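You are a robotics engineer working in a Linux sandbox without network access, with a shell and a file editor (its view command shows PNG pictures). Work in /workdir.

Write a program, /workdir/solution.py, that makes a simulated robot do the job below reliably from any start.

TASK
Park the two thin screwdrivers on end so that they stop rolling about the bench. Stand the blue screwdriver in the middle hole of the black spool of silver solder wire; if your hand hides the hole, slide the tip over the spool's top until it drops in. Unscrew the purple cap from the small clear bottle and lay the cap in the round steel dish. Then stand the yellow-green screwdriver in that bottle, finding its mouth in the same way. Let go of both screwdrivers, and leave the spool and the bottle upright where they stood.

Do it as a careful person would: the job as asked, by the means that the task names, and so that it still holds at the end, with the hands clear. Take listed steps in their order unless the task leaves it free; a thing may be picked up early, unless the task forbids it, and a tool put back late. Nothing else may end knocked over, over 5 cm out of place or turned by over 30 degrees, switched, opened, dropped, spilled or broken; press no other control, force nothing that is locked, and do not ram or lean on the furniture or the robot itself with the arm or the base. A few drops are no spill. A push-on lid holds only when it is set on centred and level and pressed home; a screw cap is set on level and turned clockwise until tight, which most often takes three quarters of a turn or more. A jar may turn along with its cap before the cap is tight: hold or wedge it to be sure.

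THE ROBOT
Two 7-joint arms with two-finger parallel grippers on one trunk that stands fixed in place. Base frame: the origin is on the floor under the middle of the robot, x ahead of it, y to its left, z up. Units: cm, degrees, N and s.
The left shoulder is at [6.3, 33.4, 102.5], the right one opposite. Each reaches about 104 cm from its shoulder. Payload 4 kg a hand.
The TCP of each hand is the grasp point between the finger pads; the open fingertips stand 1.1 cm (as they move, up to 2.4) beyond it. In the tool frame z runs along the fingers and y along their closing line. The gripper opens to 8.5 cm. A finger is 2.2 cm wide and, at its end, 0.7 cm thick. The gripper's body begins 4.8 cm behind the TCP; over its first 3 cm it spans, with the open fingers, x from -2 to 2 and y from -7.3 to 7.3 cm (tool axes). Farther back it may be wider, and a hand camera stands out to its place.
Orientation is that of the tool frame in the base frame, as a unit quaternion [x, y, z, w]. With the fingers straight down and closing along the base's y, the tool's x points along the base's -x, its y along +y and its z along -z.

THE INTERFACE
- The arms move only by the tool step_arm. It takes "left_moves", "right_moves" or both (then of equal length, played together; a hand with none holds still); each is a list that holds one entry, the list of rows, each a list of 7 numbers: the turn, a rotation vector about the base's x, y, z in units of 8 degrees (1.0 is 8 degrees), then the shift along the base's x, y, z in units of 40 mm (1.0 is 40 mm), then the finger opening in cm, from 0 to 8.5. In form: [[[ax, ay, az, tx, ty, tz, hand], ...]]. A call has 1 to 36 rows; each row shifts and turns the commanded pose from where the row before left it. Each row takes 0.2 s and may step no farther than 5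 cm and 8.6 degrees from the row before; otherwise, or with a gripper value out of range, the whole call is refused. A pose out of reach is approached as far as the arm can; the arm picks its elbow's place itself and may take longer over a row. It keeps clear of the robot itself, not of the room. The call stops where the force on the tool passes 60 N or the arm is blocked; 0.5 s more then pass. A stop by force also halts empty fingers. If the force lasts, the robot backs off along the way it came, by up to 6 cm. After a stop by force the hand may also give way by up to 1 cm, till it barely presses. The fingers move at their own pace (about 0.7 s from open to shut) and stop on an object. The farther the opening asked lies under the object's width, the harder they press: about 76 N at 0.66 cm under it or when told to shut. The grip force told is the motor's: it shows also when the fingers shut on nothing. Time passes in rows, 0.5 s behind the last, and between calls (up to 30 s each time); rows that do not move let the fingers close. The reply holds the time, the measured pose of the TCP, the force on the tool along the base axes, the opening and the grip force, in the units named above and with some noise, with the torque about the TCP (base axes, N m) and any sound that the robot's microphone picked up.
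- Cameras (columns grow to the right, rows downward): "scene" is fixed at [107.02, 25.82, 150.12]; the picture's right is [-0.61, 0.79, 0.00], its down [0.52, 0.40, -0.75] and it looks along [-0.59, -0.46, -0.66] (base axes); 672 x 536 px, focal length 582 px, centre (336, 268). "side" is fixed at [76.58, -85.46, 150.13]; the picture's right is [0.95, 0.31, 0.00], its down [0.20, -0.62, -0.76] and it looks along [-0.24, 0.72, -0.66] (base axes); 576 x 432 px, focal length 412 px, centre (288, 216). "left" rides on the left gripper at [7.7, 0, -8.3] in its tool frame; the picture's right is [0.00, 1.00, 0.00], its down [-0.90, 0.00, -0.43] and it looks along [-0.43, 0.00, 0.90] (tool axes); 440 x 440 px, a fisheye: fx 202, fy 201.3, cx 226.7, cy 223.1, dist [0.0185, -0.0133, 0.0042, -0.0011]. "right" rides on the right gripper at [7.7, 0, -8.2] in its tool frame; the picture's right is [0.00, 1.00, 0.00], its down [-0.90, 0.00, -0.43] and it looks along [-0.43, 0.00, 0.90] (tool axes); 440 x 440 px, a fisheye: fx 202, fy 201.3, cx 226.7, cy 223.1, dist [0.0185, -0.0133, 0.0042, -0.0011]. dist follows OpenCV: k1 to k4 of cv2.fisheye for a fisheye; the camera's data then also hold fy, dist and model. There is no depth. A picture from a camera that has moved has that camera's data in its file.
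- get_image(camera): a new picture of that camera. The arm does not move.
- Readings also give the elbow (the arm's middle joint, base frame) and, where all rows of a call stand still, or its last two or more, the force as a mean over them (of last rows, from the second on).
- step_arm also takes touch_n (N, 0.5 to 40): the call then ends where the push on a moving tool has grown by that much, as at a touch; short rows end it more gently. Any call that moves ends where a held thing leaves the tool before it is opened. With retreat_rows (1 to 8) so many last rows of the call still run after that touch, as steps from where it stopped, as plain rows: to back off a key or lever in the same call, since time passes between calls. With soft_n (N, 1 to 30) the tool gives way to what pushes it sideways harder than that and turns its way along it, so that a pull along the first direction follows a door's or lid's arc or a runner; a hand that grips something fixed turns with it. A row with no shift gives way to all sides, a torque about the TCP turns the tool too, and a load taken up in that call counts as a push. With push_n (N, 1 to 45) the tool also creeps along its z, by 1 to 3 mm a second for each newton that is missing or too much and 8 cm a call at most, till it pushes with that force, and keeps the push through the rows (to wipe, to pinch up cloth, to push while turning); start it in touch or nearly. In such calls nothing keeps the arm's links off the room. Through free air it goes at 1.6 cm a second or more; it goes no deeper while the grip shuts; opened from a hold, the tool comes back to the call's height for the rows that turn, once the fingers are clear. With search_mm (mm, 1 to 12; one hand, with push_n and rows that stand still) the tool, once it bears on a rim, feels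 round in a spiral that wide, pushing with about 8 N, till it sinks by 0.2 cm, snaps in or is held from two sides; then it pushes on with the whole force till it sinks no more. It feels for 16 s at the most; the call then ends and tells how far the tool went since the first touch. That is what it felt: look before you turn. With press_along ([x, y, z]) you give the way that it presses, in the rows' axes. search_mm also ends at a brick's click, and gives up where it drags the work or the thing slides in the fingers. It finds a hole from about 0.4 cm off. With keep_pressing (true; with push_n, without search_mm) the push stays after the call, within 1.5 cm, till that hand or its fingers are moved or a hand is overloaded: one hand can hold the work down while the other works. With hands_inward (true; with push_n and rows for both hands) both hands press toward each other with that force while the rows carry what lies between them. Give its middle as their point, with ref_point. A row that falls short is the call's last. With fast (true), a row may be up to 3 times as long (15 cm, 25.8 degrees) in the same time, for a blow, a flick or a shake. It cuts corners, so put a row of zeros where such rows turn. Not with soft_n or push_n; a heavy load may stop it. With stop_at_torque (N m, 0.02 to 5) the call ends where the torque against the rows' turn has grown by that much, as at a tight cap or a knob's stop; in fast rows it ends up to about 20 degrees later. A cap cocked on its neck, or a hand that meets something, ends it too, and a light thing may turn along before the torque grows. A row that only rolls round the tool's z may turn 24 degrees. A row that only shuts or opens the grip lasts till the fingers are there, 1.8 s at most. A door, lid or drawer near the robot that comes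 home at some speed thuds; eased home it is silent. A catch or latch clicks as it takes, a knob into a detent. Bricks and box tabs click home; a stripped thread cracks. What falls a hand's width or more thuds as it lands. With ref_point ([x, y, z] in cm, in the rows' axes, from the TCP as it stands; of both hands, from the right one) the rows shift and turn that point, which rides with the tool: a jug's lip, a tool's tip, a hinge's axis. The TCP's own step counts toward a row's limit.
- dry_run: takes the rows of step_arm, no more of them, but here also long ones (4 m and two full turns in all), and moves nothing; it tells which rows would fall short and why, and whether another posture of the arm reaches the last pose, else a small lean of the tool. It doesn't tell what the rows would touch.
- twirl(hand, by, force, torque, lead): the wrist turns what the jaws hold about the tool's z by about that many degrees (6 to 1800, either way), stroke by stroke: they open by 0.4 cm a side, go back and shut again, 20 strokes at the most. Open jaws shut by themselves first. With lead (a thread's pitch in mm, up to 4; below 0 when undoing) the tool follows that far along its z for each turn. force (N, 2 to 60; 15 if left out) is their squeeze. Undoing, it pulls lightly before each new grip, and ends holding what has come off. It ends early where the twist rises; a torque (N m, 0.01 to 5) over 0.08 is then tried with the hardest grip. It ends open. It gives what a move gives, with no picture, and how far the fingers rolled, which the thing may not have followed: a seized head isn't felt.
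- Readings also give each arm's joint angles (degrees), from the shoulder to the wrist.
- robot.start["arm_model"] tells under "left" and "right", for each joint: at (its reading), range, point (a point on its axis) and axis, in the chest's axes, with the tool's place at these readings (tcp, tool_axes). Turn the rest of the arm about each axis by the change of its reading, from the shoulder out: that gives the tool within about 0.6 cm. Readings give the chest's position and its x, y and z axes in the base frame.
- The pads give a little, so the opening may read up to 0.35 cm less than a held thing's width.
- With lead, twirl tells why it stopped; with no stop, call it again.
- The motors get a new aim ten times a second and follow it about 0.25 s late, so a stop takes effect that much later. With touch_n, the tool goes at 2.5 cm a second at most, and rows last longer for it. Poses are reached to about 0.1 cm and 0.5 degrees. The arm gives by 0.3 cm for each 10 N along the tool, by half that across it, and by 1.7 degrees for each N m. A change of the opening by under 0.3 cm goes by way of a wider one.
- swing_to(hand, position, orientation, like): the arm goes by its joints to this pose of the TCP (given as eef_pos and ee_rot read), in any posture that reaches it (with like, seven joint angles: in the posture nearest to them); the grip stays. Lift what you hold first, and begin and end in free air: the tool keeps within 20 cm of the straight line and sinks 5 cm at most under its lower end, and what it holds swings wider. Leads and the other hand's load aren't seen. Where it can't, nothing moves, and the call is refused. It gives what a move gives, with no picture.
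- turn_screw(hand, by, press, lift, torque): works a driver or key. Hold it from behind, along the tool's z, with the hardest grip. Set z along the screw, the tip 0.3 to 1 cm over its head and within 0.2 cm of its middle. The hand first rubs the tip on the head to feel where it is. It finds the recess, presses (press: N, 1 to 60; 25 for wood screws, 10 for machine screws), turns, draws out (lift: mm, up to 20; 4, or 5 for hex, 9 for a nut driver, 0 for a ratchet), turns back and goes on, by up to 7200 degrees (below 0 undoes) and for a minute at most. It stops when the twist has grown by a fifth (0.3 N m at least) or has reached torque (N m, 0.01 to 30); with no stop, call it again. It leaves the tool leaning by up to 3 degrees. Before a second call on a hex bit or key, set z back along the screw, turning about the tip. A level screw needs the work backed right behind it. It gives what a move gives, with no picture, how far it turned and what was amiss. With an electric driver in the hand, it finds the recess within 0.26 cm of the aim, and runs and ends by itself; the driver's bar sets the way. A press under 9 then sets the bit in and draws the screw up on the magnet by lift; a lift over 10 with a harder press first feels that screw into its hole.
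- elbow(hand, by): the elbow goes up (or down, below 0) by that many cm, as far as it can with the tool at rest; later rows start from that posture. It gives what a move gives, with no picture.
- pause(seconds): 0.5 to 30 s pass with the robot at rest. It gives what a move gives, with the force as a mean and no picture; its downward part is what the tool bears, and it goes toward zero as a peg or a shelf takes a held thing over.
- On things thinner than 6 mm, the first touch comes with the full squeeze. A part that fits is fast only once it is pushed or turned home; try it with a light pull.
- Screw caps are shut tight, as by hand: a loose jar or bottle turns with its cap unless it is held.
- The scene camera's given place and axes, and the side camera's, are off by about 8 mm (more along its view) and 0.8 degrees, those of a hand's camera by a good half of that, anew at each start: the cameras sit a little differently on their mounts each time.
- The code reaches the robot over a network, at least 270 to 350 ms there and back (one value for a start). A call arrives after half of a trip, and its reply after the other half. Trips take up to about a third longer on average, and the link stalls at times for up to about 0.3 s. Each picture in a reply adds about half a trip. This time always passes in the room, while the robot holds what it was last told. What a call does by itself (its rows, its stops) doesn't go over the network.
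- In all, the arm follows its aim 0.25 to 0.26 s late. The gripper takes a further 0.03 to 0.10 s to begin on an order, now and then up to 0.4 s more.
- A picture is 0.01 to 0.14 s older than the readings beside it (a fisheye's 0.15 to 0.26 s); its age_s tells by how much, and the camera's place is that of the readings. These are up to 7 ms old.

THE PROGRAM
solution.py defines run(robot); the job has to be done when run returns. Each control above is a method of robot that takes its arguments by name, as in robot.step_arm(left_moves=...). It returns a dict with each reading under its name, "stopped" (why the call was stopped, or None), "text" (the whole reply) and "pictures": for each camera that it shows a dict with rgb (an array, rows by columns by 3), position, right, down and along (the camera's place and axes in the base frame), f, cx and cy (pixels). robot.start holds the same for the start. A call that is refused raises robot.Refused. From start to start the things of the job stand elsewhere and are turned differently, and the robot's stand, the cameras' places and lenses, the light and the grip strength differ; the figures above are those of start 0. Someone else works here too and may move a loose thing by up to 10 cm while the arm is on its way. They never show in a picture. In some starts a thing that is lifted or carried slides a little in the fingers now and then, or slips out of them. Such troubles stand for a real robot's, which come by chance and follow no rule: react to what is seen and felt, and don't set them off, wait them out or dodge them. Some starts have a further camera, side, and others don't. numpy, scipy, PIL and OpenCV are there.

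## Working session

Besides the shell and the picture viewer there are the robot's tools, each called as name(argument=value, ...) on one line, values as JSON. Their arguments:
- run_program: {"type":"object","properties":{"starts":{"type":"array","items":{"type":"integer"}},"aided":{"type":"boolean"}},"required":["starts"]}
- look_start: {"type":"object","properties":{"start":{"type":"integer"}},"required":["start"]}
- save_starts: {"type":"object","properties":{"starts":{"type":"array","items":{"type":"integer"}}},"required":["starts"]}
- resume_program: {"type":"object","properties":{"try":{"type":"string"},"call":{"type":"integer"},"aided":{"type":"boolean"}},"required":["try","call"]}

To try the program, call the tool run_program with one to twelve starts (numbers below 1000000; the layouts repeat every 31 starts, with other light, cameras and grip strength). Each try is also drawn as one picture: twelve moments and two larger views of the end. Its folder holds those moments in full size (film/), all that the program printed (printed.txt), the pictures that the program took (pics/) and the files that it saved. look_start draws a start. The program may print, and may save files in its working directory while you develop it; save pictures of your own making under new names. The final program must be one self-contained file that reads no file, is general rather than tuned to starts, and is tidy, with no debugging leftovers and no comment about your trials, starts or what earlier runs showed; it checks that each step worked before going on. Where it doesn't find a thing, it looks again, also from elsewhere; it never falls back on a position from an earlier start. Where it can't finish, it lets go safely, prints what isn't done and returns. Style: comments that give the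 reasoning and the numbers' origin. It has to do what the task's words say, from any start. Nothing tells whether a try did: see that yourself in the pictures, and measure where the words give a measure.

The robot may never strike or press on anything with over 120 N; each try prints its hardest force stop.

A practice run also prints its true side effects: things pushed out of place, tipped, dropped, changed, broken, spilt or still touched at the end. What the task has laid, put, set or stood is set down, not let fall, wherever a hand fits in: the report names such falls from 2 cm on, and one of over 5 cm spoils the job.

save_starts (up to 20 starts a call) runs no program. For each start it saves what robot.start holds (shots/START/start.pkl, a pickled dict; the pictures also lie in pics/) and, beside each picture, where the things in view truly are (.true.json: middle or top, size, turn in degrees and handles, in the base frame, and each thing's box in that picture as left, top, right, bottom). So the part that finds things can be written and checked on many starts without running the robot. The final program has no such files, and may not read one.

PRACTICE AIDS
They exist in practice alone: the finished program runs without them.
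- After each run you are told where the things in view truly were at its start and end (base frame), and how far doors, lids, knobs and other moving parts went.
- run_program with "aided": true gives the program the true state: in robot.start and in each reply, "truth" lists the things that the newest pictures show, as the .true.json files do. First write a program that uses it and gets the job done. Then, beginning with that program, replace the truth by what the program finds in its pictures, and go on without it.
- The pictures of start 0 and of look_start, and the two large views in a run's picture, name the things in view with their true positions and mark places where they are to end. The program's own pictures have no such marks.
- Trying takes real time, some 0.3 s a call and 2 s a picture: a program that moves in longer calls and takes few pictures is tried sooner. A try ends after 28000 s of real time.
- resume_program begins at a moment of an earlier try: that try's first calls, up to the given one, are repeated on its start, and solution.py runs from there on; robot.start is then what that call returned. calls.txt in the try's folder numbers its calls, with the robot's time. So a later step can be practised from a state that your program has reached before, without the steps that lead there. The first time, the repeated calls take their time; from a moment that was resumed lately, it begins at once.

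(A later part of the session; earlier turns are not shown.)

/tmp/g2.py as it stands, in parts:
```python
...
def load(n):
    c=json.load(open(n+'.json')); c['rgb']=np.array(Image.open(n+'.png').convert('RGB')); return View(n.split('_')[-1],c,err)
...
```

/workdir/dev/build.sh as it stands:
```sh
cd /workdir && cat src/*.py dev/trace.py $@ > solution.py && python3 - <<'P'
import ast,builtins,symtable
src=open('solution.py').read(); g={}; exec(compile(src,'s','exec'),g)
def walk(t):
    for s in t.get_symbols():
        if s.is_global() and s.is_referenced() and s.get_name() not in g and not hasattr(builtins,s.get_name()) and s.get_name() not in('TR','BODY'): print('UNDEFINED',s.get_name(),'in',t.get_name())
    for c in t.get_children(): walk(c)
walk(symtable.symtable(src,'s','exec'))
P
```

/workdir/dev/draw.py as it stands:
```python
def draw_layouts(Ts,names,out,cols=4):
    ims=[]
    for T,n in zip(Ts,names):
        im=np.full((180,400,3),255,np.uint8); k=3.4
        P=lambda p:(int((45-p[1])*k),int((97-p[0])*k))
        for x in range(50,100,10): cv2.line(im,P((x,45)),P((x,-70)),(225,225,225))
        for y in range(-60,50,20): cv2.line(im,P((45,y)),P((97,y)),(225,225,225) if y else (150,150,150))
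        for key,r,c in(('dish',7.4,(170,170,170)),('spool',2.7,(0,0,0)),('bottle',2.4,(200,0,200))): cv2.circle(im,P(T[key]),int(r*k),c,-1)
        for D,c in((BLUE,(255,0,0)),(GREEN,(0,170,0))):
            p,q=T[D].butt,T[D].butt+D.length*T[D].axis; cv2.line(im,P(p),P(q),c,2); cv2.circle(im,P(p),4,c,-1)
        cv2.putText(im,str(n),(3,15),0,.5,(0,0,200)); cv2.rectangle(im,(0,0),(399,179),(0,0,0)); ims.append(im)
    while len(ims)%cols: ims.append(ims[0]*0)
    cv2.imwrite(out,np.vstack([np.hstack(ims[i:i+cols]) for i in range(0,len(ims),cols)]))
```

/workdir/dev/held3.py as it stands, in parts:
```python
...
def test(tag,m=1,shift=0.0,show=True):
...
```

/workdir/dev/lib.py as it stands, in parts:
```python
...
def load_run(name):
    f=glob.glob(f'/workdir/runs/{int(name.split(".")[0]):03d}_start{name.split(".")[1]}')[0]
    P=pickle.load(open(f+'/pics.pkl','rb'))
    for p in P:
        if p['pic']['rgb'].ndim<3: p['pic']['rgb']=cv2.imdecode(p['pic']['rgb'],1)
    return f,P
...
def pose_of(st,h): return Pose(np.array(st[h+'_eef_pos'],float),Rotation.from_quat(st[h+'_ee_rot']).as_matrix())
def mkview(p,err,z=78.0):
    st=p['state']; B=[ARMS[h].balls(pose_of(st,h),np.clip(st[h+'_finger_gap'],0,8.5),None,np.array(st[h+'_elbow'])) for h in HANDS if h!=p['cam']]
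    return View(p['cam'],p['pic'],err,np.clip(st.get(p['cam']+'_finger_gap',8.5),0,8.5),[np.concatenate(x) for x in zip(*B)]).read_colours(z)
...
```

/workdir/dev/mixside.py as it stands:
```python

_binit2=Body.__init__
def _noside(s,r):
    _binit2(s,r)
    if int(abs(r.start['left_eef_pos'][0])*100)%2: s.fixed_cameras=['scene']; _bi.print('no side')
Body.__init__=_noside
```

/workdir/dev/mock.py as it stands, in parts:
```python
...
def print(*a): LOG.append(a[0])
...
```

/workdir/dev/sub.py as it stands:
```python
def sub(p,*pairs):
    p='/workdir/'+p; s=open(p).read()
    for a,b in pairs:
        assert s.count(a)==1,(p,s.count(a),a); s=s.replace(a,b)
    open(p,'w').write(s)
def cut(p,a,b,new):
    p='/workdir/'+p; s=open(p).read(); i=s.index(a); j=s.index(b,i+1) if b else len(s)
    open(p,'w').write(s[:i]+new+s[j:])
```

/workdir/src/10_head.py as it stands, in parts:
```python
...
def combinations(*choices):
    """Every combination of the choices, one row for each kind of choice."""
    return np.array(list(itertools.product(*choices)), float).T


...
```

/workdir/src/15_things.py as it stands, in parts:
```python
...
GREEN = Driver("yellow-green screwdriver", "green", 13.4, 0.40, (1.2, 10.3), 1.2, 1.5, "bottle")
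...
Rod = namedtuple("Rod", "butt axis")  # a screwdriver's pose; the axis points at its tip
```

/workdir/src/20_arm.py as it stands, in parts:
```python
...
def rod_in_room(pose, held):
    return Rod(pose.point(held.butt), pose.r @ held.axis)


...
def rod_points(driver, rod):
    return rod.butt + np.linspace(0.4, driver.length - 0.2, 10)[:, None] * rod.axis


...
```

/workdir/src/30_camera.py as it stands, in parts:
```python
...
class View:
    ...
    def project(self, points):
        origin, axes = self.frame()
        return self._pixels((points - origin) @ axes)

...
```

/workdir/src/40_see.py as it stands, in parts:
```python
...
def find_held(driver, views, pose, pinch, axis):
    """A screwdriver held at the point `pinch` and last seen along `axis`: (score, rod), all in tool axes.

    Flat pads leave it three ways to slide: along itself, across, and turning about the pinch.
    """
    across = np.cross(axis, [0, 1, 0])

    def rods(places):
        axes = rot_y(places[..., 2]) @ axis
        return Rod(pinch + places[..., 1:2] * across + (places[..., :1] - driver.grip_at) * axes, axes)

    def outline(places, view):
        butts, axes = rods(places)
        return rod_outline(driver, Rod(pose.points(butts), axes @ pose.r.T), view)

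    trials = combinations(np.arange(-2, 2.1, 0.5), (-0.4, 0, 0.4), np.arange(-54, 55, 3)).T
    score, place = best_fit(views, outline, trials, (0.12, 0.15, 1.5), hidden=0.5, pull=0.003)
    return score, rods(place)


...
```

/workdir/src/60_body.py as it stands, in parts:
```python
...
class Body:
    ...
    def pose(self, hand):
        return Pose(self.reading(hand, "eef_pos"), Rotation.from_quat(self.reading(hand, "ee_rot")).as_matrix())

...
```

run_program(starts=[129,135,136,137], aided=true)

```text
start 129: the program ran to its end; ended at 758 s after 489 calls; force stops 0; side effects: none; picture: runs/025_start129/film.png
truly, at the start (base frame, cm): blue screwdriver middle [75.3, 12.3, 78.5], turned 95.0 degrees; solder spool middle [74.8, -10.5, 79.4], turned -11.0 degrees; small clear bottle middle [81.7, -19.6, 83.6], turned 77.0 degrees; steel parts dish middle [68.6, -35.4, 80.1], turned 132.0 degrees; green screwdriver middle [77.7, -4.0, 78.4], turned -76.0 degrees
truly, at the end (base frame, cm): blue screwdriver middle [73.7, -9.6, 83.2], turned -4.0 degrees; solder spool middle [74.8, -10.5, 79.4], turned -11.0 degrees; small clear bottle middle [81.7, -19.6, 83.6], turned 77.0 degrees; steel parts dish middle [68.6, -35.4, 80.1], turned 132.0 degrees; green screwdriver middle [81.2, -19.7, 85.1], turned 0.0 degrees; lid middle [68.9, -36.0, 79.3], turned -4.0 degrees; charging cable middle [93.6, 30.6, 78.2]
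truly, parts that move: charger switch turns from -9 (shut) to 9 (open) degrees: -9 at the start, -9 to -9 on the way, -9 at the end; top bench drawer unit drawer slides from 0 (shut) to 273 (open) mm: 0 at the start, 0 to 0 on the way, 0 at the end
Setback: the yellow-green screwdriver has moved.
Setback: staged drop.
Setback: the fingers missed the yellow-green screwdriver.
Setback: the left hand has lost what it held.
Done: both screwdrivers stand and the cap lies in the dish.
calls 489 pics 122 cpu 36

start 135: the program ran to its end; ended at 552 s after 361 calls; force stops 0; side effects: none; picture: runs/025_start135/film.png
truly, at the start (base frame, cm): blue screwdriver middle [63.1, -16.0, 78.5], turned 76.0 degrees; solder spool middle [62.6, 13.9, 79.4], turned -10.0 degrees; small clear bottle middle [61.8, -38.8, 83.6], turned 24.0 degrees; steel parts dish middle [76.0, -54.7, 80.1], turned -93.0 degrees; green screwdriver middle [75.3, -25.5, 78.4], turned -100.0 degrees; lid middle [61.8, -38.8, 88.6], turned 24.0 degrees
truly, at the end (base frame, cm): blue screwdriver middle [62.0, 12.5, 83.2], turned -167.0 degrees; solder spool middle [62.6, 13.9, 79.4], turned -10.0 degrees; small clear bottle middle [61.9, -38.8, 83.6], turned 23.0 degrees; steel parts dish middle [76.0, -54.7, 80.1], turned -93.0 degrees; green screwdriver middle [62.3, -39.0, 85.1], turned -160.0 degrees; lid middle [75.9, -54.8, 79.3], turned -98.0 degrees; charging cable middle [88.6, 25.6, 78.2]
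truly, parts that move: charger switch turns from -9 (shut) to 9 (open) degrees: -9 at the start, -9 to -9 on the way, -9 at the end; heater knob turns from 0 (shut) to 120 (open) degrees: 0 at the start, 0 to 0 on the way, 0 at the end
Setback: staged drop.
Setback: the fingers missed the yellow-green screwdriver.
Done: both screwdrivers stand and the cap lies in the dish.
calls 361 pics 98 cpu 29

start 136: the program ran to its end; ended at 506 s after 324 calls; force stops 0; side effects: none; picture: runs/025_start136/film.png
truly, at the start (base frame, cm): blue screwdriver middle [69.1, 18.9, 78.5], turned -44.0 degrees; solder spool middle [80.2, 7.2, 79.4], turned 36.0 degrees; small clear bottle middle [59.7, -39.5, 83.6], turned 107.0 degrees; steel parts dish middle [74.2, -44.4, 80.1], turned -25.0 degrees; green screwdriver middle [76.6, -26.4, 78.4], turned 27.0 degrees; lid middle [59.7, -39.5, 88.6], turned 107.0 degrees
truly, at the end (base frame, cm): blue screwdriver middle [81.7, 7.3, 83.2], turned -35.0 degrees; solder spool middle [80.2, 7.2, 79.4], turned 36.0 degrees; small clear bottle middle [59.7, -39.6, 83.6], turned 107.0 degrees; steel parts dish middle [74.2, -44.4, 80.1], turned -25.0 degrees; green screwdriver middle [59.6, -39.9, 85.1], turned -30.0 degrees; lid middle [74.6, -44.4, 79.3], turned 50.0 degrees
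truly, parts that move: top bench drawer unit drawer slides from 0 (shut) to 273 (open) mm: 0 at the start, 0 to 0 on the way, 0 at the end; charger switch turns from -9 (shut) to 9 (open) degrees: -9 at the start, -9 to -9 on the way, -9 at the end
Setback: staged drop.
Done: both screwdrivers stand and the cap lies in the dish.
calls 324 pics 86 cpu 26

start 137: the program ran to its end; ended at 541 s after 359 calls; force stops 0; side effects: none; picture: runs/025_start137/film.png
truly, at the start (base frame, cm): blue screwdriver middle [63.8, 2.1, 78.5], turned 110.0 degrees; solder spool middle [74.1, 1.0, 79.4], turned -75.0 degrees; small clear bottle middle [77.4, -19.2, 83.6], turned 12.0 degrees; steel parts dish middle [77.1, -37.2, 80.1], turned -150.0 degrees; green screwdriver middle [66.5, -18.7, 78.4], turned -170.0 degrees
truly, at the end (base frame, cm): blue screwdriver middle [74.9, 2.2, 83.1], turned -177.0 degrees; solder spool middle [74.1, 1.0, 79.4], turned -75.0 degrees; small clear bottle middle [77.3, -19.2, 83.6], turned 9.0 degrees; steel parts dish middle [77.1, -37.2, 80.1], turned -150.0 degrees; green screwdriver middle [77.5, -19.6, 85.1], turned -140.0 degrees; lid middle [77.4, -37.1, 79.3], turned -90.0 degrees; usb plug middle [89.6, 61.5, 110.0], turned 108.0 degrees; charging cable middle [93.6, 25.6, 78.2]; earbud middle [91.7, 60.3, 112.1], turned 130.0 degrees
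truly, parts that move: charger switch turns from -9 (shut) to 9 (open) degrees: -9 at the start, -9 to -9 on the way, -9 at the end
Setback: staged drop.
Done: both screwdrivers stand and the cap lies in the dish.
calls 359 pics 86 cpu 24
```

```bash
cd /workdir && for s in 129 135; do grep -B14 "fingers missed" runs/025_start$s/trace.txt | grep "TRUTH\|find green\|TOUCH" | cut -c1-150; done; for s in 129 135 136 137; do grep -c ">> fetch_cap" runs/025_start$s/trace.txt; done; grep -h "BIGF" runs/02[45]_*/trace.txt | sed 's/.*BIGF \([0-9]*\).*/\1/' | sort -n | tail -8 | tr '\n' ' '; grep "BIGF \(2[5-9]\|[3-9][0-9]\)" runs/02[45]_*/trace.txt | cut -c1-170 | head; cat dev/mock.py | head -70
```

```text
[378]    find green near (0.58 ([70.03  9.39 78.35] [-0.61 -0.79  0.  ]) False)
[379]     TRUTH green screwdriver [65.8, 4.1, 78.4] -> [61.3, -2.5, 78.4] -37.0 0
[282]    find green near (0.70 ([ 82.19 -26.6   78.33] [-0.99  0.15  0.  ]) False)
[283]     TRUTH green screwdriver [75.3, -25.5, 78.4] -> [67.9, -24.4, 78.4] -100.0 0
1
1
1
1
# kinematic mock: python3 dev/mock.py first last   (ids <20: known layouts; else random)
import sys
exec(open('/workdir/dev/lib.py').read()); exec(open('/workdir/dev/draw.py').read())
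def pts(T,k):
    if isinstance(k,Driver): return T[k].butt+np.linspace(0,k.length,12)[:,None]*T[k].axis,0.5
    return T[k][None],{'spool':2.7,'bottle':2.4,'dish':7.4}[k]
def okay(T,g=1.2):
    for a,b in itertools.combinations(T,2):
        (p,r),(q,s)=pts(T,a),pts(T,b)
        if norm((p[:,None]-q)[...,:2]).min()-r-s<(g if isinstance(a,Driver) or isinstance(b,Driver) else 3.5): return False
    return all(53<pts(T,D)[0][:,0].min() and pts(T,D)[0][:,0].max()<91 for D in(BLUE,GREEN) if D in T)
def layout(i):
    if i<20: return load_start(i)[1]
    g=np.random.default_rng(i)
    while True:
        U=lambda a,b,c,d,z=78:np.array([g.uniform(a,b),g.uniform(c,d),z])
        T={'spool':U(56,84,-13,30),'bottle':U(55,84,-42,-4),'dish':U(62,84,-58,-34)}
        for D in(BLUE,GREEN):
            ax=level(g.uniform(-180,180)); T[D]=Rod(U(54,85,-30,26,78+D.radius)-ax*D.length/2,ax)
        if norm((T['bottle']-ARMS['left'].shoulder)[:2])>96: continue
        if i>=1000:
            D=(BLUE,GREEN)[i%2]; k=('bottle','spool','dish',(GREEN,BLUE)[i%2])[i//2%4]; ax=T[D].axis; n=np.cross(ax,UP)*g.choice([-1,1]); c,r=pts(T,k)
            T[D]=Rod(at_height(c[g.integers(len(c))],78+D.radius)+n*((5.8 if k=='dish' else r)+.55+g.uniform(0,.5))-ax*g.uniform(0,D.length),ax)
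            if okay({a:T[a] for a in T if a!=k}) and okay({a:T[a] for a in T if a!=D}) and (k=='dish' or okay(T,0)): return T
        elif okay(T): return T
class FakeBench:
    z=78.0
    def __init__(s,W): s.W=W; s.edge=min(63,min(pts(W,k)[0][:,0].min()-pts(W,k)[1] for k in W)-3)
    def edge_distance(s,p): return p[...,0]-s.edge
    def bare_spots(s,*a): return lambda p:(p[...,0]>s.edge+5)&(p[...,0]<86)&(norm((p-s.W['dish'])[...,:2])>9)&(p[...,1]<50)
class FakeRobot:
    class Refused(Exception): pass
    def __init__(s,W):
        s.W=W; s.held={h:None for h in HANDS}; s.g={h:8.5 for h in HANDS}; s.capped=True; s.turn=0; s.standing=set(); s.calls=0; s.worst=(9,''); s.apart=9; s.high=Counter(); s.out=s.rows=0
        s.P={h:Pose(ARMS[h].shoulder+[53,-3*ARMS[h].side,4],leaning(-10*ARMS[h].side,30)) for h in HANDS}
        s.start={**_M,**s.reply()}
    def reply(s,stopped=None,**k):
        s.calls+=1; r=dict(stopped=stopped,text='',**k)
        for h in HANDS:
            P=s.P[h]; r.update({h+'_eef_pos':P.p,h+'_ee_rot':Rotation.from_matrix(P.r).as_quat(),h+'_finger_gap':s.g[h],h+'_elbow':ARMS[h].elbow(P),h+'_joint angles':ARMS[h].joints(P),h+'_mean force':[0,0,-9 if s.turn<280 else 0]})
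        return r
    def pause(s,seconds): return s.reply()
    def swing_to(s,hand,position,orientation,like):
        s.P[hand]=Pose(np.array(position),Rotation.from_quat(orientation).as_matrix()); LOG.append('swing'); return s.reply()
    def poses(s,k):
        h='left' if 'left_moves' in k else 'right'; P=s.P[h]; out=[]
        for row in k[h+'_moves'][0]: P=Pose(P.p+4*np.array(row[3:6]),turned(8*np.array(row[:3]))@P.r); out.append(P)
        return h,joined(out),row[6]
    def dry_run(s,**k):
        h,P,g=s.poses(k); return dict(text='short' if ARMS[h].slack(P).min()<-.45 else '')
    def step_arm(s,touch_n=None,**k):
        h,path,g=s.poses(k); W=s.W; P=s.P[h]; H=s.held[h]
        if H and g>s.g[h]:
            if isinstance(H[0],Driver):
                rod=rod_in_room(P,H[1]); W[H[0]]=rod
                if rod.axis[2]<-.8:
                    s.standing.add(H[0])
                    if H[0] is BLUE: t=heading(-rod.axis); ax=-tipped(t,23)@UP; W[BLUE]=Rod(W['spool']-.8*level(t)-11.1*ax,ax)
            elif H[0]=='cap' and s.turn>=280: W['cap']=at_height(P.point(H[1]),78)
            H=s.held[h]=None
        if not H:
            s.g[h]=g; c=P.point([0,0,1.5])
            for D in(BLUE,GREEN):
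                if D in W and g<.3 and norm(pts(W,D)[0]-c).min()<1.8: rod=W.pop(D); H=(D,Rod((rod.butt-P.p)@P.r,rod.axis@P.r)); s.g[h]=2*D.radius
            if s.capped and g<3.5 and norm(W['bottle']+10.5*UP-c)<2: H=('cap',(W['bottle']+10.55*UP-P.p)@P.r); s.g[h]=3.5
            elif g<4.7 and norm(W['bottle']+5.5*UP-c)<3: H=('bottle',); s.g[h]=4.7
            s.held[h]=H
        n=len(path.p); stop=None; ex={}
        bad=np.flatnonzero(ARMS[h].slack(path)<-.45)
        if len(bad): n=bad[0]; ex={'out of reach':1}
```

```bash
cd /workdir && cat > /tmp/v.py <<'P'
exec(open('/workdir/dev/lib.py').read())
f,P=load_run('24.134'); err=pickle.load(open(f+'/err.pkl','rb'))
V=[mkview(p,err) for p in P[71:74]]; pose=pose_of(P[71]['state'],'right'); print(P[73]['truth']['green screwdriver'],pose.p)
row=[]
for v in V:
    im=v.rgb.copy(); im[v.free<np.inf]*=.8; im=np.ascontiguousarray(im.astype(np.uint8))
    for q in v.project(rod_points(GREEN,rod_in_room(pose,Rod(np.array([-1.73,0,1.44]),np.array([1,0,-.01])))))[[0,-1]]: cv2.circle(im,tuple(int(x) for x in q),4,(255,0,0))
    row.append(im[:440,:560])
cv2.imwrite('/tmp/c.png',np.hstack(row)[...,::-1])
P
python3 /tmp/v.py
```

```text
{'name': 'green screwdriver', 'centre': [66.6, -21.8, 103.8], 'size': [0.8, 13.5, 0.8], 'yaw': -87.0, 'tilt': 77, 'foot_top_z': [97.2, 110.4]} [ 64.93 -20.36 103.69]
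```

View /tmp/c.png

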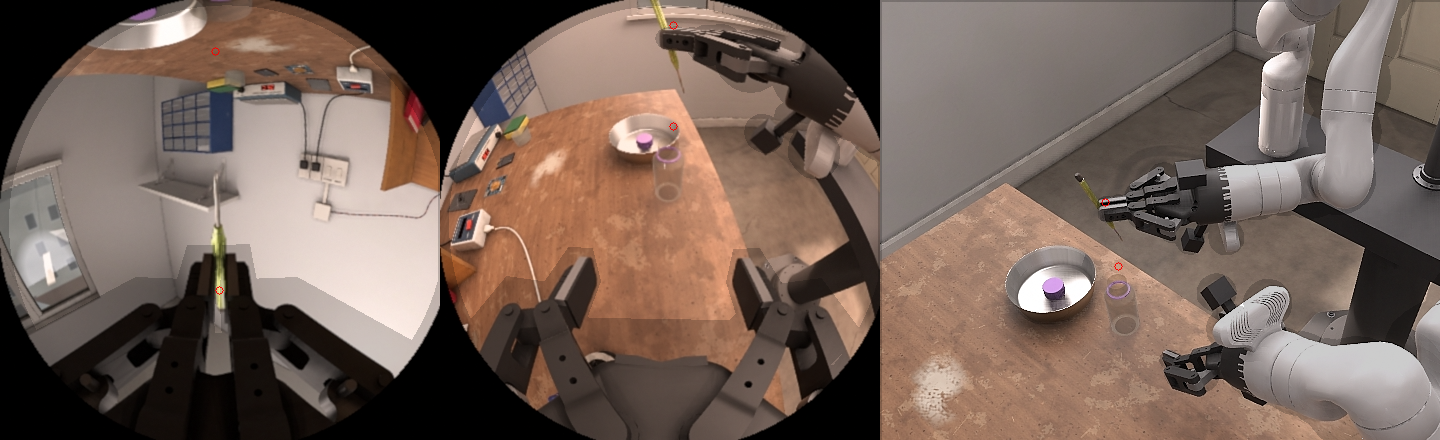

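```bash
cd /workdir && cat dev/held2.py; echo ----; cat dev/held3.py
```

```text
exec(open('/workdir/dev/lib.py').read()); import re,sys
num=lambda s:np.array([float(x) for x in re.findall(r'-?\d+\.?\d*(?:e-?\d+)?',s)])
CASES=[]
for f in sorted(glob.glob('/workdir/runs/01[689]_*')+glob.glob('/workdir/runs/02*')):
    if not os.path.exists(f+'/pics.pkl'): continue
    _,P=load_run(f[14:17]+'.'+f.split('start')[1]); err=pickle.load(open(f+'/err.pkl','rb')); D=BLUE; n=0
    for l in open(f+'/trace.txt'):
        if 'Next: stand' in l: D=BLUE if 'blue' in l else GREEN; n=0
        if 'plan_direct (' in l: v=num(l[l.rindex('(['):l.rindex('))')]); held=Rod(v[:3],unit(v[3:6]))
        m=re.search(r'pics (\d+) \((.*)\) measure',l)
        if m and n<3:
            n+=1; i=int(m.group(1)); ps=P[i:i+len(m.group(2).split())]; h=ps[0]['cam']
            if not ps[-1]['truth']: continue
            c=np.array(ps[-1]['truth'][('blue' if D is BLUE else 'green')+' screwdriver']['centre'])
            V=[mkview(p,err) for p in ps if p['cam']!='side']
            for v in V:
                v.rgb=None; v.cues={k:(x*255).astype(np.uint8) for k,x in v.cues.items() if k in(D.colour,'grey','light')}; v.free=np.minimum(v.free,999).astype(np.float16)
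            CASES.append((f[15:]+':'+str(i),D.colour,V,tuple(pose_of(ps[0]['state'],h)),tuple(held),c))
pickle.dump(CASES,open('/tmp/held.pkl','wb')); print(len(CASES))
----
exec(open('/workdir/dev/lib.py').read()); import copy
CASES=pickle.load(open('/tmp/held.pkl','rb'))
def thaw(v):
    v=copy.copy(v); v.cues={k:x.astype(np.float32)/255 for k,x in v.cues.items()}; v.free=v.free.astype(np.float32); return v
def test(tag,m=1,shift=0.0,show=True):
    R={'blue':[],'green':[]}
    for name,col,views,pose,held,c in CASES:
        D=BLUE if col=='blue' else GREEN; pose=Pose(*pose); held=Rod(*held)
        s,r=find_held(D,[thaw(v) for v in views[m:]],pose,held.butt+(D.grip_at+shift)*held.axis,held.axis); e=(r.butt+r.axis*D.length/2)-(c-pose.p)@pose.r; e=np.array([e@held.axis,e@np.cross(held.axis,[0,1,0]),e[1]]); R[col].append([*e,s])
        if show and(abs(e[0])>.6 or abs(e[1])>.35): print('  ',name,col,'%.2f'%s,e)
    for col,E in R.items():
        E=np.array(E); print(tag,col,len(E),'med',np.median(E[:,:2],0),'p90',np.percentile(abs(E[:,:2]),90,0),'max',abs(E[:,:2]).max(0),'score',np.percentile(E[:,3],[0,10,50]),flush=True)
```

```bash
cd /workdir && ls -la /tmp/held.pkl && cat > /tmp/t.py <<'P'
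exec(open('/workdir/dev/held3.py').read()); import sys
test(sys.argv[1],shift=float(sys.argv[1]),show=sys.argv[1]=='0')
P
export OMP_NUM_THREADS=1 OPENBLAS_NUM_THREADS=1
python3 /tmp/t.py 0 & python3 /tmp/t.py 5; wait
python3 - <<'P'
exec(open('/workdir/dev/sub.py').read())
sub('src/40_see.py',('''    trials = combinations(np.arange(-2, 2.1, 0.5), (-0.4, 0, 0.4), np.arange(-54, 55, 3)).T''',
'''    # If it was moved just before the fingers shut, they may have it anywhere on its handle.
    trials = combinations(np.arange(-8, 2.1, 0.5), (-0.4, 0, 0.4), np.arange(-54, 55, 3)).T'''))
P
python3 /tmp/t.py 0 & python3 /tmp/t.py 5; wait
```

```text
-rw-r--r-- 1 agent agent 721627806 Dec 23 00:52 /tmp/held.pkl
   18_start64:46 blue 0.58 [-0.66 -0.07 -0.03]
   18_start65:38 blue 0.55 [-0.61 -0.19 -0.02]
   19_start76:31 blue 0.53 [-0.7   0.06 -0.02]
   19_start76:34 blue 0.51 [-0.76 -0.09  0.03]
   20_start93:113 green 0.19 [-0.74  0.04  0.03]
   21_start98:83 green 0.17 [-0.9   0.14  0.03]
0 blue 103 med [-0.26  0.  ] p90 [0.44 0.19] max [0.76 0.3 ] score [0.35 0.45 0.59]
0 green 90 med [-0.03  0.04] p90 [0.38 0.14] max [0.9  0.29] score [0.16 0.25 0.58]
5 blue 103 med [3.65 0.02] p90 [5.04 1.71] max [5.86 3.57] score [0.07 0.15 0.28]
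5 green 90 med [2.9  0.07] p90 [5.81 0.81] max [6.86 1.44] score [0.08 0.1  0.32]
5 blue 103 med [-0.16 -0.01] p90 [0.74 0.97] max [4.91 3.32] score [0.12 0.32 0.54]
5 green 90 med [0.12 0.04] p90 [5.03 0.2 ] max [6.86 1.44] score [0.08 0.14 0.56]
   18_start64:46 blue 0.58 [-0.66 -0.07 -0.03]
   18_start65:38 blue 0.55 [-0.61 -0.19 -0.02]
   19_start76:31 blue 0.53 [-0.7   0.06 -0.02]
   19_start76:34 blue 0.51 [-0.76 -0.09  0.03]
   20_start93:113 green 0.19 [-0.74  0.04  0.03]
   21_start98:83 green 0.17 [-0.9   0.14  0.03]
0 blue 103 med [-0.26  0.  ] p90 [0.44 0.19] max [0.76 0.3 ] score [0.35 0.45 0.59]
0 green 90 med [-0.03  0.04] p90 [0.38 0.14] max [0.9  0.29] score [0.16 0.25 0.58]
```

```bash
cd /workdir && cat src/*.py > backup/v026.py && sh dev/build.sh dev/mixside.py
```

```text
(no output)
```

run_program(starts=[138,139,140,141,142,143,155,156,157,158,159,160], aided=true)

```text
start 138: the program ran to its end; ended at 467 s after 308 calls; force stops 0; side effects: none; picture: runs/026_start138/film.png
truly, at the start (base frame, cm): blue screwdriver middle [55.7, -21.2, 78.5], turned -126.0 degrees; solder spool middle [64.2, 21.1, 79.4], turned -102.0 degrees; small clear bottle middle [74.2, -30.0, 83.6], turned 97.0 degrees; steel parts dish middle [71.3, -46.1, 80.1], turned -68.0 degrees; green screwdriver middle [66.6, -5.1, 78.4], turned 45.0 degrees
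truly, at the end (base frame, cm): blue screwdriver middle [65.6, 20.5, 83.2], turned -113.0 degrees; solder spool middle [64.2, 21.1, 79.4], turned -102.0 degrees; small clear bottle middle [74.2, -30.1, 83.6], turned 97.0 degrees; steel parts dish middle [71.3, -46.1, 80.1], turned -68.0 degrees; green screwdriver middle [74.0, -30.4, 85.1], turned -29.0 degrees; lid middle [71.5, -45.9, 79.3], turned 82.0 degrees; charging cable middle [88.6, 30.6, 78.2]
truly, parts that move: charger switch turns from -9 (shut) to 9 (open) degrees: -9 at the start, -9 to -9 on the way, -9 at the end; heater knob turns from 0 (shut) to 120 (open) degrees: 0 at the start, 0 to 0 on the way, 0 at the end
Done: both screwdrivers stand and the cap lies in the dish.
calls 308 pics 96 cpu 31

start 139: the program ran to its end; ended at 492 s after 314 calls; force stops 0; side effects: none; picture: runs/026_start139/film.png
truly, at the start (base frame, cm): blue screwdriver middle [73.0, -5.8, 78.5], turned 64.0 degrees; solder spool middle [59.9, 5.2, 79.4], turned 150.0 degrees; small clear bottle middle [55.2, -23.3, 83.6], turned 23.0 degrees; steel parts dish middle [69.9, -39.8, 80.1], turned -75.0 degrees; green screwdriver middle [63.2, -19.7, 78.4], turned 156.0 degrees; lid middle [55.2, -23.3, 88.6], turned 23.0 degrees
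truly, at the end (base frame, cm): blue screwdriver middle [58.5, 5.7, 83.2], turned 20.0 degrees; solder spool middle [59.9, 5.2, 79.4], turned 150.0 degrees; small clear bottle middle [55.1, -23.4, 83.6], turned 24.0 degrees; steel parts dish middle [69.9, -39.8, 80.1], turned -75.0 degrees; green screwdriver middle [54.9, -23.2, 85.1], turned -130.0 degrees; lid middle [69.8, -39.8, 79.3], turned 8.0 degrees; usb plug middle [84.6, 61.5, 110.0], turned 108.0 degrees; charging cable middle [88.6, 25.6, 78.2]; earbud middle [86.7, 60.3, 112.1], turned 130.0 degrees; thick usb cable middle [84.9, 60.9, 121.7]; earbud middle [87.6, 60.3, 120.3], turned 127.0 degrees; earphone cable middle [86.9, 60.4, 122.1]; usb plug middle [86.0, 62.1, 121.7], turned 139.0 degrees
truly, parts that move: charger switch turns from -9 (shut) to 9 (open) degrees: -9 at the start, -9 to -9 on the way, -9 at the end
no side
Done: both screwdrivers stand and the cap lies in the dish.
calls 314 pics 86 cpu 31

start 140: the program ran to its end; ended at 500 s after 342 calls; force stops 0; side effects: none; picture: runs/026_start140/film.png
truly, at the start (base frame, cm): blue screwdriver middle [66.6, 8.5, 78.5], turned 58.0 degrees; solder spool middle [60.1, 18.1, 79.4], turned -144.0 degrees; small clear bottle middle [59.8, -22.5, 83.6], turned 48.0 degrees; steel parts dish middle [63.9, -39.7, 80.1], turned -89.0 degrees; green screwdriver middle [80.7, -12.2, 78.4], turned -24.0 degrees; lid middle [59.8, -22.5, 88.6], turned 48.0 degrees
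truly, at the end (base frame, cm): blue screwdriver middle [60.2, 19.6, 83.1], turned -43.0 degrees; solder spool middle [60.1, 18.1, 79.4], turned -144.0 degrees; small clear bottle middle [59.9, -22.6, 83.6], turned 48.0 degrees; steel parts dish middle [63.9, -39.7, 80.1], turned -89.0 degrees; green screwdriver middle [59.4, -22.5, 85.1], turned -110.0 degrees; lid middle [63.9, -39.6, 79.3], turned 34.0 degrees; charging cable middle [93.6, 25.6, 78.2]
truly, parts that move: charger switch turns from -9 (shut) to 9 (open) degrees: -9 at the start, -9 to -9 on the way, -9 at the end
Done: both screwdrivers stand and the cap lies in the dish.
calls 342 pics 112 cpu 35

start 141: the program ran to its end; ended at 485 s after 301 calls; force stops 0; side effects: none; picture: runs/026_start141/film.png
truly, at the start (base frame, cm): blue screwdriver middle [79.0, -20.9, 78.5], turned 46.0 degrees; solder spool middle [67.9, 9.8, 79.4], turned 5.0 degrees; small clear bottle middle [60.7, -4.9, 83.6], turned -131.0 degrees; steel parts dish middle [79.4, -44.0, 80.1], turned 18.0 degrees; green screwdriver middle [68.1, -15.8, 78.4], turned 159.0 degrees; lid middle [60.7, -4.9, 88.6], turned -131.0 degrees
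truly, at the end (base frame, cm): blue screwdriver middle [68.4, 11.2, 83.2], turned -18.0 degrees; solder spool middle [67.9, 9.8, 79.4], turned 5.0 degrees; small clear bottle middle [60.9, -5.2, 83.6], turned -133.0 degrees; steel parts dish middle [79.4, -44.0, 80.1], turned 18.0 degrees; green screwdriver middle [60.4, -5.1, 85.1], turned -130.0 degrees; lid middle [79.3, -43.6, 79.3], turned -72.0 degrees; usb plug middle [89.6, 61.5, 110.0], turned 108.0 degrees; charging cable middle [93.6, 25.6, 78.2]
truly, parts that move: charger switch turns from -9 (shut) to 9 (open) degrees: -9 at the start, -9 to -9 on the way, -9 at the end; top bench drawer unit drawer slides from 0 (shut) to 273 (open) mm: 0 at the start, 0 to 0 on the way, 0 at the end; heater knob turns from 0 (shut) to 120 (open) degrees: 0 at the start, 0 to 0 on the way, 0 at the end
Done: both screwdrivers stand and the cap lies in the dish.
calls 301 pics 96 cpu 31

start 142: the program ran to its end; ended at 735 s after 510 calls; force stops 0; side effects: none; picture: runs/026_start142/film.png
truly, at the start (base frame, cm): blue screwdriver middle [64.8, -22.6, 78.5], turned 75.0 degrees; solder spool middle [67.7, 28.3, 79.4], turned 61.0 degrees; small clear bottle middle [59.1, -9.8, 83.6], turned -122.0 degrees; steel parts dish middle [65.2, -43.9, 80.1], turned 160.0 degrees; green screwdriver middle [57.3, 9.8, 78.4], turned 167.0 degrees; lid middle [59.1, -9.8, 88.6], turned -122.0 degrees
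truly, at the end (base frame, cm): blue screwdriver middle [67.1, 29.7, 83.1], turned -6.0 degrees; solder spool middle [67.7, 28.3, 79.4], turned 61.0 degrees; small clear bottle middle [59.2, -9.8, 83.6], turned -122.0 degrees; steel parts dish middle [65.2, -43.9, 80.1], turned 160.0 degrees; green screwdriver middle [59.0, -9.7, 85.1], turned -130.0 degrees; lid middle [65.5, -43.9, 79.3], turned -149.0 degrees; usb plug middle [84.6, 61.5, 110.0], turned 108.0 degrees; charging cable middle [88.6, 25.6, 78.2]; earbud middle [86.7, 60.3, 112.1], turned 130.0 degrees; thick usb cable middle [84.9, 60.9, 121.7]
truly, parts that move: charger switch turns from -9 (shut) to 9 (open) degrees: -9 at the start, -9 to -9 on the way, -9 at the end
Setback: the yellow-green screwdriver has moved.
Setback: the right hand has lost what it held.
Setback: the yellow-green screwdriver has moved.
Setback: the left hand has lost what it held.
Done: both screwdrivers stand and the cap lies in the dish.
calls 510 pics 178 cpu 55

start 143: the program ran to its end; ended at 570 s after 367 calls; force stops 0; side effects: none; picture: runs/026_start143/film.png
truly, at the start (base frame, cm): blue screwdriver middle [72.0, 33.4, 78.5], turned 130.0 degrees; solder spool middle [69.1, 13.2, 79.4], turned 65.0 degrees; small clear bottle middle [79.3, -19.6, 83.6], turned 71.0 degrees; steel parts dish middle [73.9, -35.3, 80.1], turned 91.0 degrees; green screwdriver middle [84.5, 1.0, 78.4], turned -75.0 degrees; lid middle [79.3, -19.6, 88.6], turned 71.0 degrees
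truly, at the end (base frame, cm): blue screwdriver middle [69.8, 11.8, 83.1], turned 180.0 degrees; solder spool middle [69.1, 13.2, 79.4], turned 65.0 degrees; small clear bottle middle [79.4, -19.7, 83.6], turned 72.0 degrees; steel parts dish middle [73.9, -35.3, 80.1], turned 91.0 degrees; green screwdriver middle [78.9, -19.6, 85.1], turned -89.0 degrees; lid middle [74.6, -35.1, 79.3], turned 1.0 degrees
truly, parts that move: charger switch turns from -9 (shut) to 9 (open) degrees: -9 at the start, -9 to -9 on the way, -9 at the end
no side
Setback: the blue screwdriver has moved.
Done: both screwdrivers stand and the cap lies in the dish.
calls 367 pics 95 cpu 36

start 155: the program ran to its end; ended at 529 s after 336 calls; force stops 0; side effects: none; picture: runs/026_start155/film.png
truly, at the start (base frame, cm): blue screwdriver middle [69.8, 5.7, 78.5], turned 100.0 degrees; solder spool middle [67.5, -9.9, 79.4], turned -40.0 degrees; small clear bottle middle [55.7, -22.7, 83.6], turned -36.0 degrees; steel parts dish middle [64.4, -40.9, 80.1], turned 57.0 degrees; green screwdriver middle [72.2, -24.1, 78.4], turned -128.0 degrees; lid middle [55.7, -22.7, 88.6], turned -36.0 degrees
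truly, at the end (base frame, cm): blue screwdriver middle [68.6, -11.9, 83.4], turned 164.0 degrees; solder spool middle [67.5, -9.9, 79.4], turned -40.0 degrees; small clear bottle middle [55.6, -22.7, 83.6], turned -36.0 degrees; steel parts dish middle [64.4, -40.9, 80.1], turned 57.0 degrees; green screwdriver middle [55.3, -22.4, 85.1], turned -130.0 degrees; lid middle [64.7, -40.8, 79.3], turned -52.0 degrees; charging cable middle [88.6, 30.6, 78.2]; usb plug middle [84.6, 66.5, 110.0], turned 108.0 degrees
truly, parts that move: charger switch turns from -9 (shut) to 9 (open) degrees: -9 at the start, -9 to -9 on the way, -9 at the end
Setback: the fingers missed the blue screwdriver.
Done: both screwdrivers stand and the cap lies in the dish.
calls 336 pics 108 cpu 39

start 156: the program ran to its end; ended at 2261 s after 1324 calls; force stops 4, the hardest at 67 N; side effects: green driver on the floor; picture: runs/026_start156/film.png
truly, at the start (base frame, cm): blue screwdriver middle [67.4, -21.1, 78.5], turned 8.0 degrees; solder spool middle [82.2, -10.6, 79.4], turned 6.0 degrees; small clear bottle middle [81.6, -25.1, 83.6], turned 0.0 degrees; steel parts dish middle [82.5, -46.9, 80.1], turned -42.0 degrees; green screwdriver middle [71.6, -7.9, 78.4], turned 148.0 degrees
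truly, at the end (base frame, cm): blue screwdriver middle [83.2, -9.4, 83.1], turned -20.0 degrees; solder spool middle [82.2, -10.6, 79.4], turned 6.0 degrees; small clear bottle middle [81.4, -25.4, 83.6], turned 70.0 degrees; steel parts dish middle [82.5, -46.9, 80.1], turned -42.0 degrees; green screwdriver middle [59.4, 4.7, 0.4], turned 123.0 degrees; lid middle [82.7, -46.9, 79.3], turned -7.0 degrees
truly, parts that move: charger switch turns from -9 (shut) to 9 (open) degrees: -9 at the start, -9 to -9 on the way, -9 at the end; top bench drawer unit drawer slides from 0 (shut) to 273 (open) mm: 0 at the start, 0 to 0 on the way, 0 at the end; heater knob turns from 0 (shut) to 120 (open) degrees: 0 at the start, 0 to 0 on the way, 0 at the end
no side
Setback: the left hand did not get to its pose.
Setback: the right hand was stopped on its way.
Setback: the right hand was stopped on its way.
Setback: the right hand was stopped on its way.
Setback: the right hand was stopped on its way.
Setback: the right hand was stopped on its way.
Setback: the right hand was stopped on its way.
Setback: the right hand was stopped on its way.
Setback: the right hand was stopped on its way.
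Setback: the right hand has lost what it held.
Setback: the left hand has lost what it held.
Setback: the left hand has lost what it held.
Setback: the yellow-green screwdriver is nowhere to be seen.
Setback: the yellow-green screwdriver is nowhere to be seen.
Setback: the yellow-green screwdriver is nowhere to be seen.
Setback: the yellow-green screwdriver is nowhere to be seen.
Setback: the yellow-green screwdriver is nowhere to be seen.
Setback: the yellow-green screwdriver is nowhere to be seen.
Setback: the yellow-green screwdriver is nowhere to be seen.
Setback: the yellow-green screwdriver is nowhere to be seen.
Setback: the yellow-green screwdriver is nowhere to be seen.
Setback: the yellow-green screwdriver is nowhere to be seen.
Not done: stand the yellow-green screwdriver in the bottle.
calls 1324 pics 353 cpu 300

start 157: the program ran to its end; ended at 622 s after 398 calls; force stops 0; side effects: none; picture: runs/026_start157/film.png
truly, at the start (base frame, cm): blue screwdriver middle [79.2, -4.7, 78.5], turned -50.0 degrees; solder spool middle [71.7, 18.9, 79.4], turned 28.0 degrees; small clear bottle middle [73.5, -19.5, 83.6], turned 180.0 degrees; steel parts dish middle [67.9, -39.3, 80.1], turned -23.0 degrees; green screwdriver middle [61.8, 0.4, 78.4], turned 83.0 degrees; lid middle [73.5, -19.5, 88.6], turned 180.0 degrees
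truly, at the end (base frame, cm): blue screwdriver middle [73.0, 19.7, 83.1], turned -43.0 degrees; solder spool middle [71.7, 18.9, 79.4], turned 28.0 degrees; small clear bottle middle [73.5, -19.5, 83.6], turned 180.0 degrees; steel parts dish middle [67.9, -39.3, 80.1], turned -23.0 degrees; green screwdriver middle [73.6, -19.0, 85.1], turned -171.0 degrees; lid middle [68.0, -39.5, 79.3], turned 164.0 degrees; usb plug middle [89.6, 61.5, 110.0], turned 108.0 degrees; charging cable middle [93.6, 25.6, 78.2]
truly, parts that move: charger switch turns from -9 (shut) to 9 (open) degrees: -9 at the start, -9 to -9 on the way, -9 at the end; top bench drawer unit drawer slides from 0 (shut) to 273 (open) mm: 0 at the start, 0 to 0 on the way, 0 at the end
Setback: the fingers missed the yellow-green screwdriver.
Done: both screwdrivers stand and the cap lies in the dish.
calls 398 pics 124 cpu 46

start 158: the program ran to its end; ended at 613 s after 419 calls; force stops 0; side effects: none; picture: runs/026_start158/film.png
truly, at the start (base frame, cm): blue screwdriver middle [69.3, -10.7, 78.5], turned -25.0 degrees; solder spool middle [81.8, 28.6, 79.4], turned 100.0 degrees; small clear bottle middle [81.6, -20.0, 83.6], turned -94.0 degrees; steel parts dish middle [79.0, -48.7, 80.1], turned -21.0 degrees; green screwdriver middle [71.8, 6.3, 78.4], turned -43.0 degrees
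truly, at the end (base frame, cm): blue screwdriver middle [80.6, 29.8, 83.4], turned -19.0 degrees; solder spool middle [81.8, 28.6, 79.4], turned 100.0 degrees; small clear bottle middle [81.5, -20.1, 83.6], turned -94.0 degrees; steel parts dish middle [79.0, -48.7, 80.1], turned -21.0 degrees; green screwdriver middle [81.0, -20.1, 85.1], turned -87.0 degrees; lid middle [79.3, -48.7, 79.3], turned -164.0 degrees
truly, parts that move: charger switch turns from -9 (shut) to 9 (open) degrees: -9 at the start, -9 to -9 on the way, -9 at the end; top bench drawer unit drawer slides from 0 (shut) to 273 (open) mm: 0 at the start, 0 to 0 on the way, 0 at the end
Setback: the blue screwdriver has moved.
Setback: the fingers missed the yellow-green screwdriver.
Done: both screwdrivers stand and the cap lies in the dish.
calls 419 pics 136 cpu 47

start 159: the program ran to its end; ended at 458 s after 287 calls; force stops 0; side effects: none; picture: runs/026_start159/film.png
truly, at the start (base frame, cm): blue screwdriver middle [57.2, -23.3, 78.5], turned -60.0 degrees; solder spool middle [62.6, -1.5, 79.4], turned 49.0 degrees; small clear bottle middle [72.0, -28.4, 83.6], turned 78.0 degrees; steel parts dish middle [68.2, -41.5, 80.1], turned -94.0 degrees; green screwdriver middle [69.7, -18.2, 78.4], turned -60.0 degrees; lid middle [72.0, -28.4, 88.6], turned 78.0 degrees
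truly, at the end (base frame, cm): blue screwdriver middle [61.5, 0.4, 83.3], turned 31.0 degrees; solder spool middle [62.6, -1.5, 79.4], turned 49.0 degrees; small clear bottle middle [72.1, -28.4, 83.6], turned 79.0 degrees; steel parts dish middle [68.2, -41.5, 80.1], turned -94.0 degrees; green screwdriver middle [72.0, -28.8, 85.1], turned -28.0 degrees; lid middle [68.2, -41.5, 79.3], turned 24.0 degrees; charging cable middle [88.6, 30.6, 78.2]
truly, parts that move: charger switch turns from -9 (shut) to 9 (open) degrees: -9 at the start, -9 to -9 on the way, -9 at the end
no side
Done: both screwdrivers stand and the cap lies in the dish.
calls 287 pics 74 cpu 26

start 160: the program ran to its end; ended at 684 s after 443 calls; force stops 0; side effects: none; picture: runs/026_start160/film.png
truly, at the start (base frame, cm): blue screwdriver middle [75.3, 12.3, 78.5], turned 95.0 degrees; solder spool middle [74.8, -10.5, 79.4], turned -11.0 degrees; small clear bottle middle [81.7, -19.6, 83.6], turned 77.0 degrees; steel parts dish middle [68.6, -35.4, 80.1], turned 132.0 degrees; green screwdriver middle [77.7, -4.0, 78.4], turned -76.0 degrees
truly, at the end (base frame, cm): blue screwdriver middle [73.7, -9.6, 83.2], turned -6.0 degrees; solder spool middle [74.8, -10.5, 79.4], turned -11.0 degrees; small clear bottle middle [81.7, -19.6, 83.6], turned 77.0 degrees; steel parts dish middle [68.6, -35.4, 80.1], turned 132.0 degrees; green screwdriver middle [81.3, -19.6, 85.1], turned -90.0 degrees; lid middle [68.8, -35.2, 79.3], turned -3.0 degrees; charging cable middle [93.6, 30.6, 78.2]
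truly, parts that move: charger switch turns from -9 (shut) to 9 (open) degrees: -9 at the start, -9 to -9 on the way, -9 at the end; top bench drawer unit drawer slides from 0 (shut) to 273 (open) mm: 0 at the start, 0 to 0 on the way, 0 at the end
Setback: the fingers missed the yellow-green screwdriver.
Done: both screwdrivers stand and the cap lies in the dish.
calls 443 pics 124 cpu 36
```

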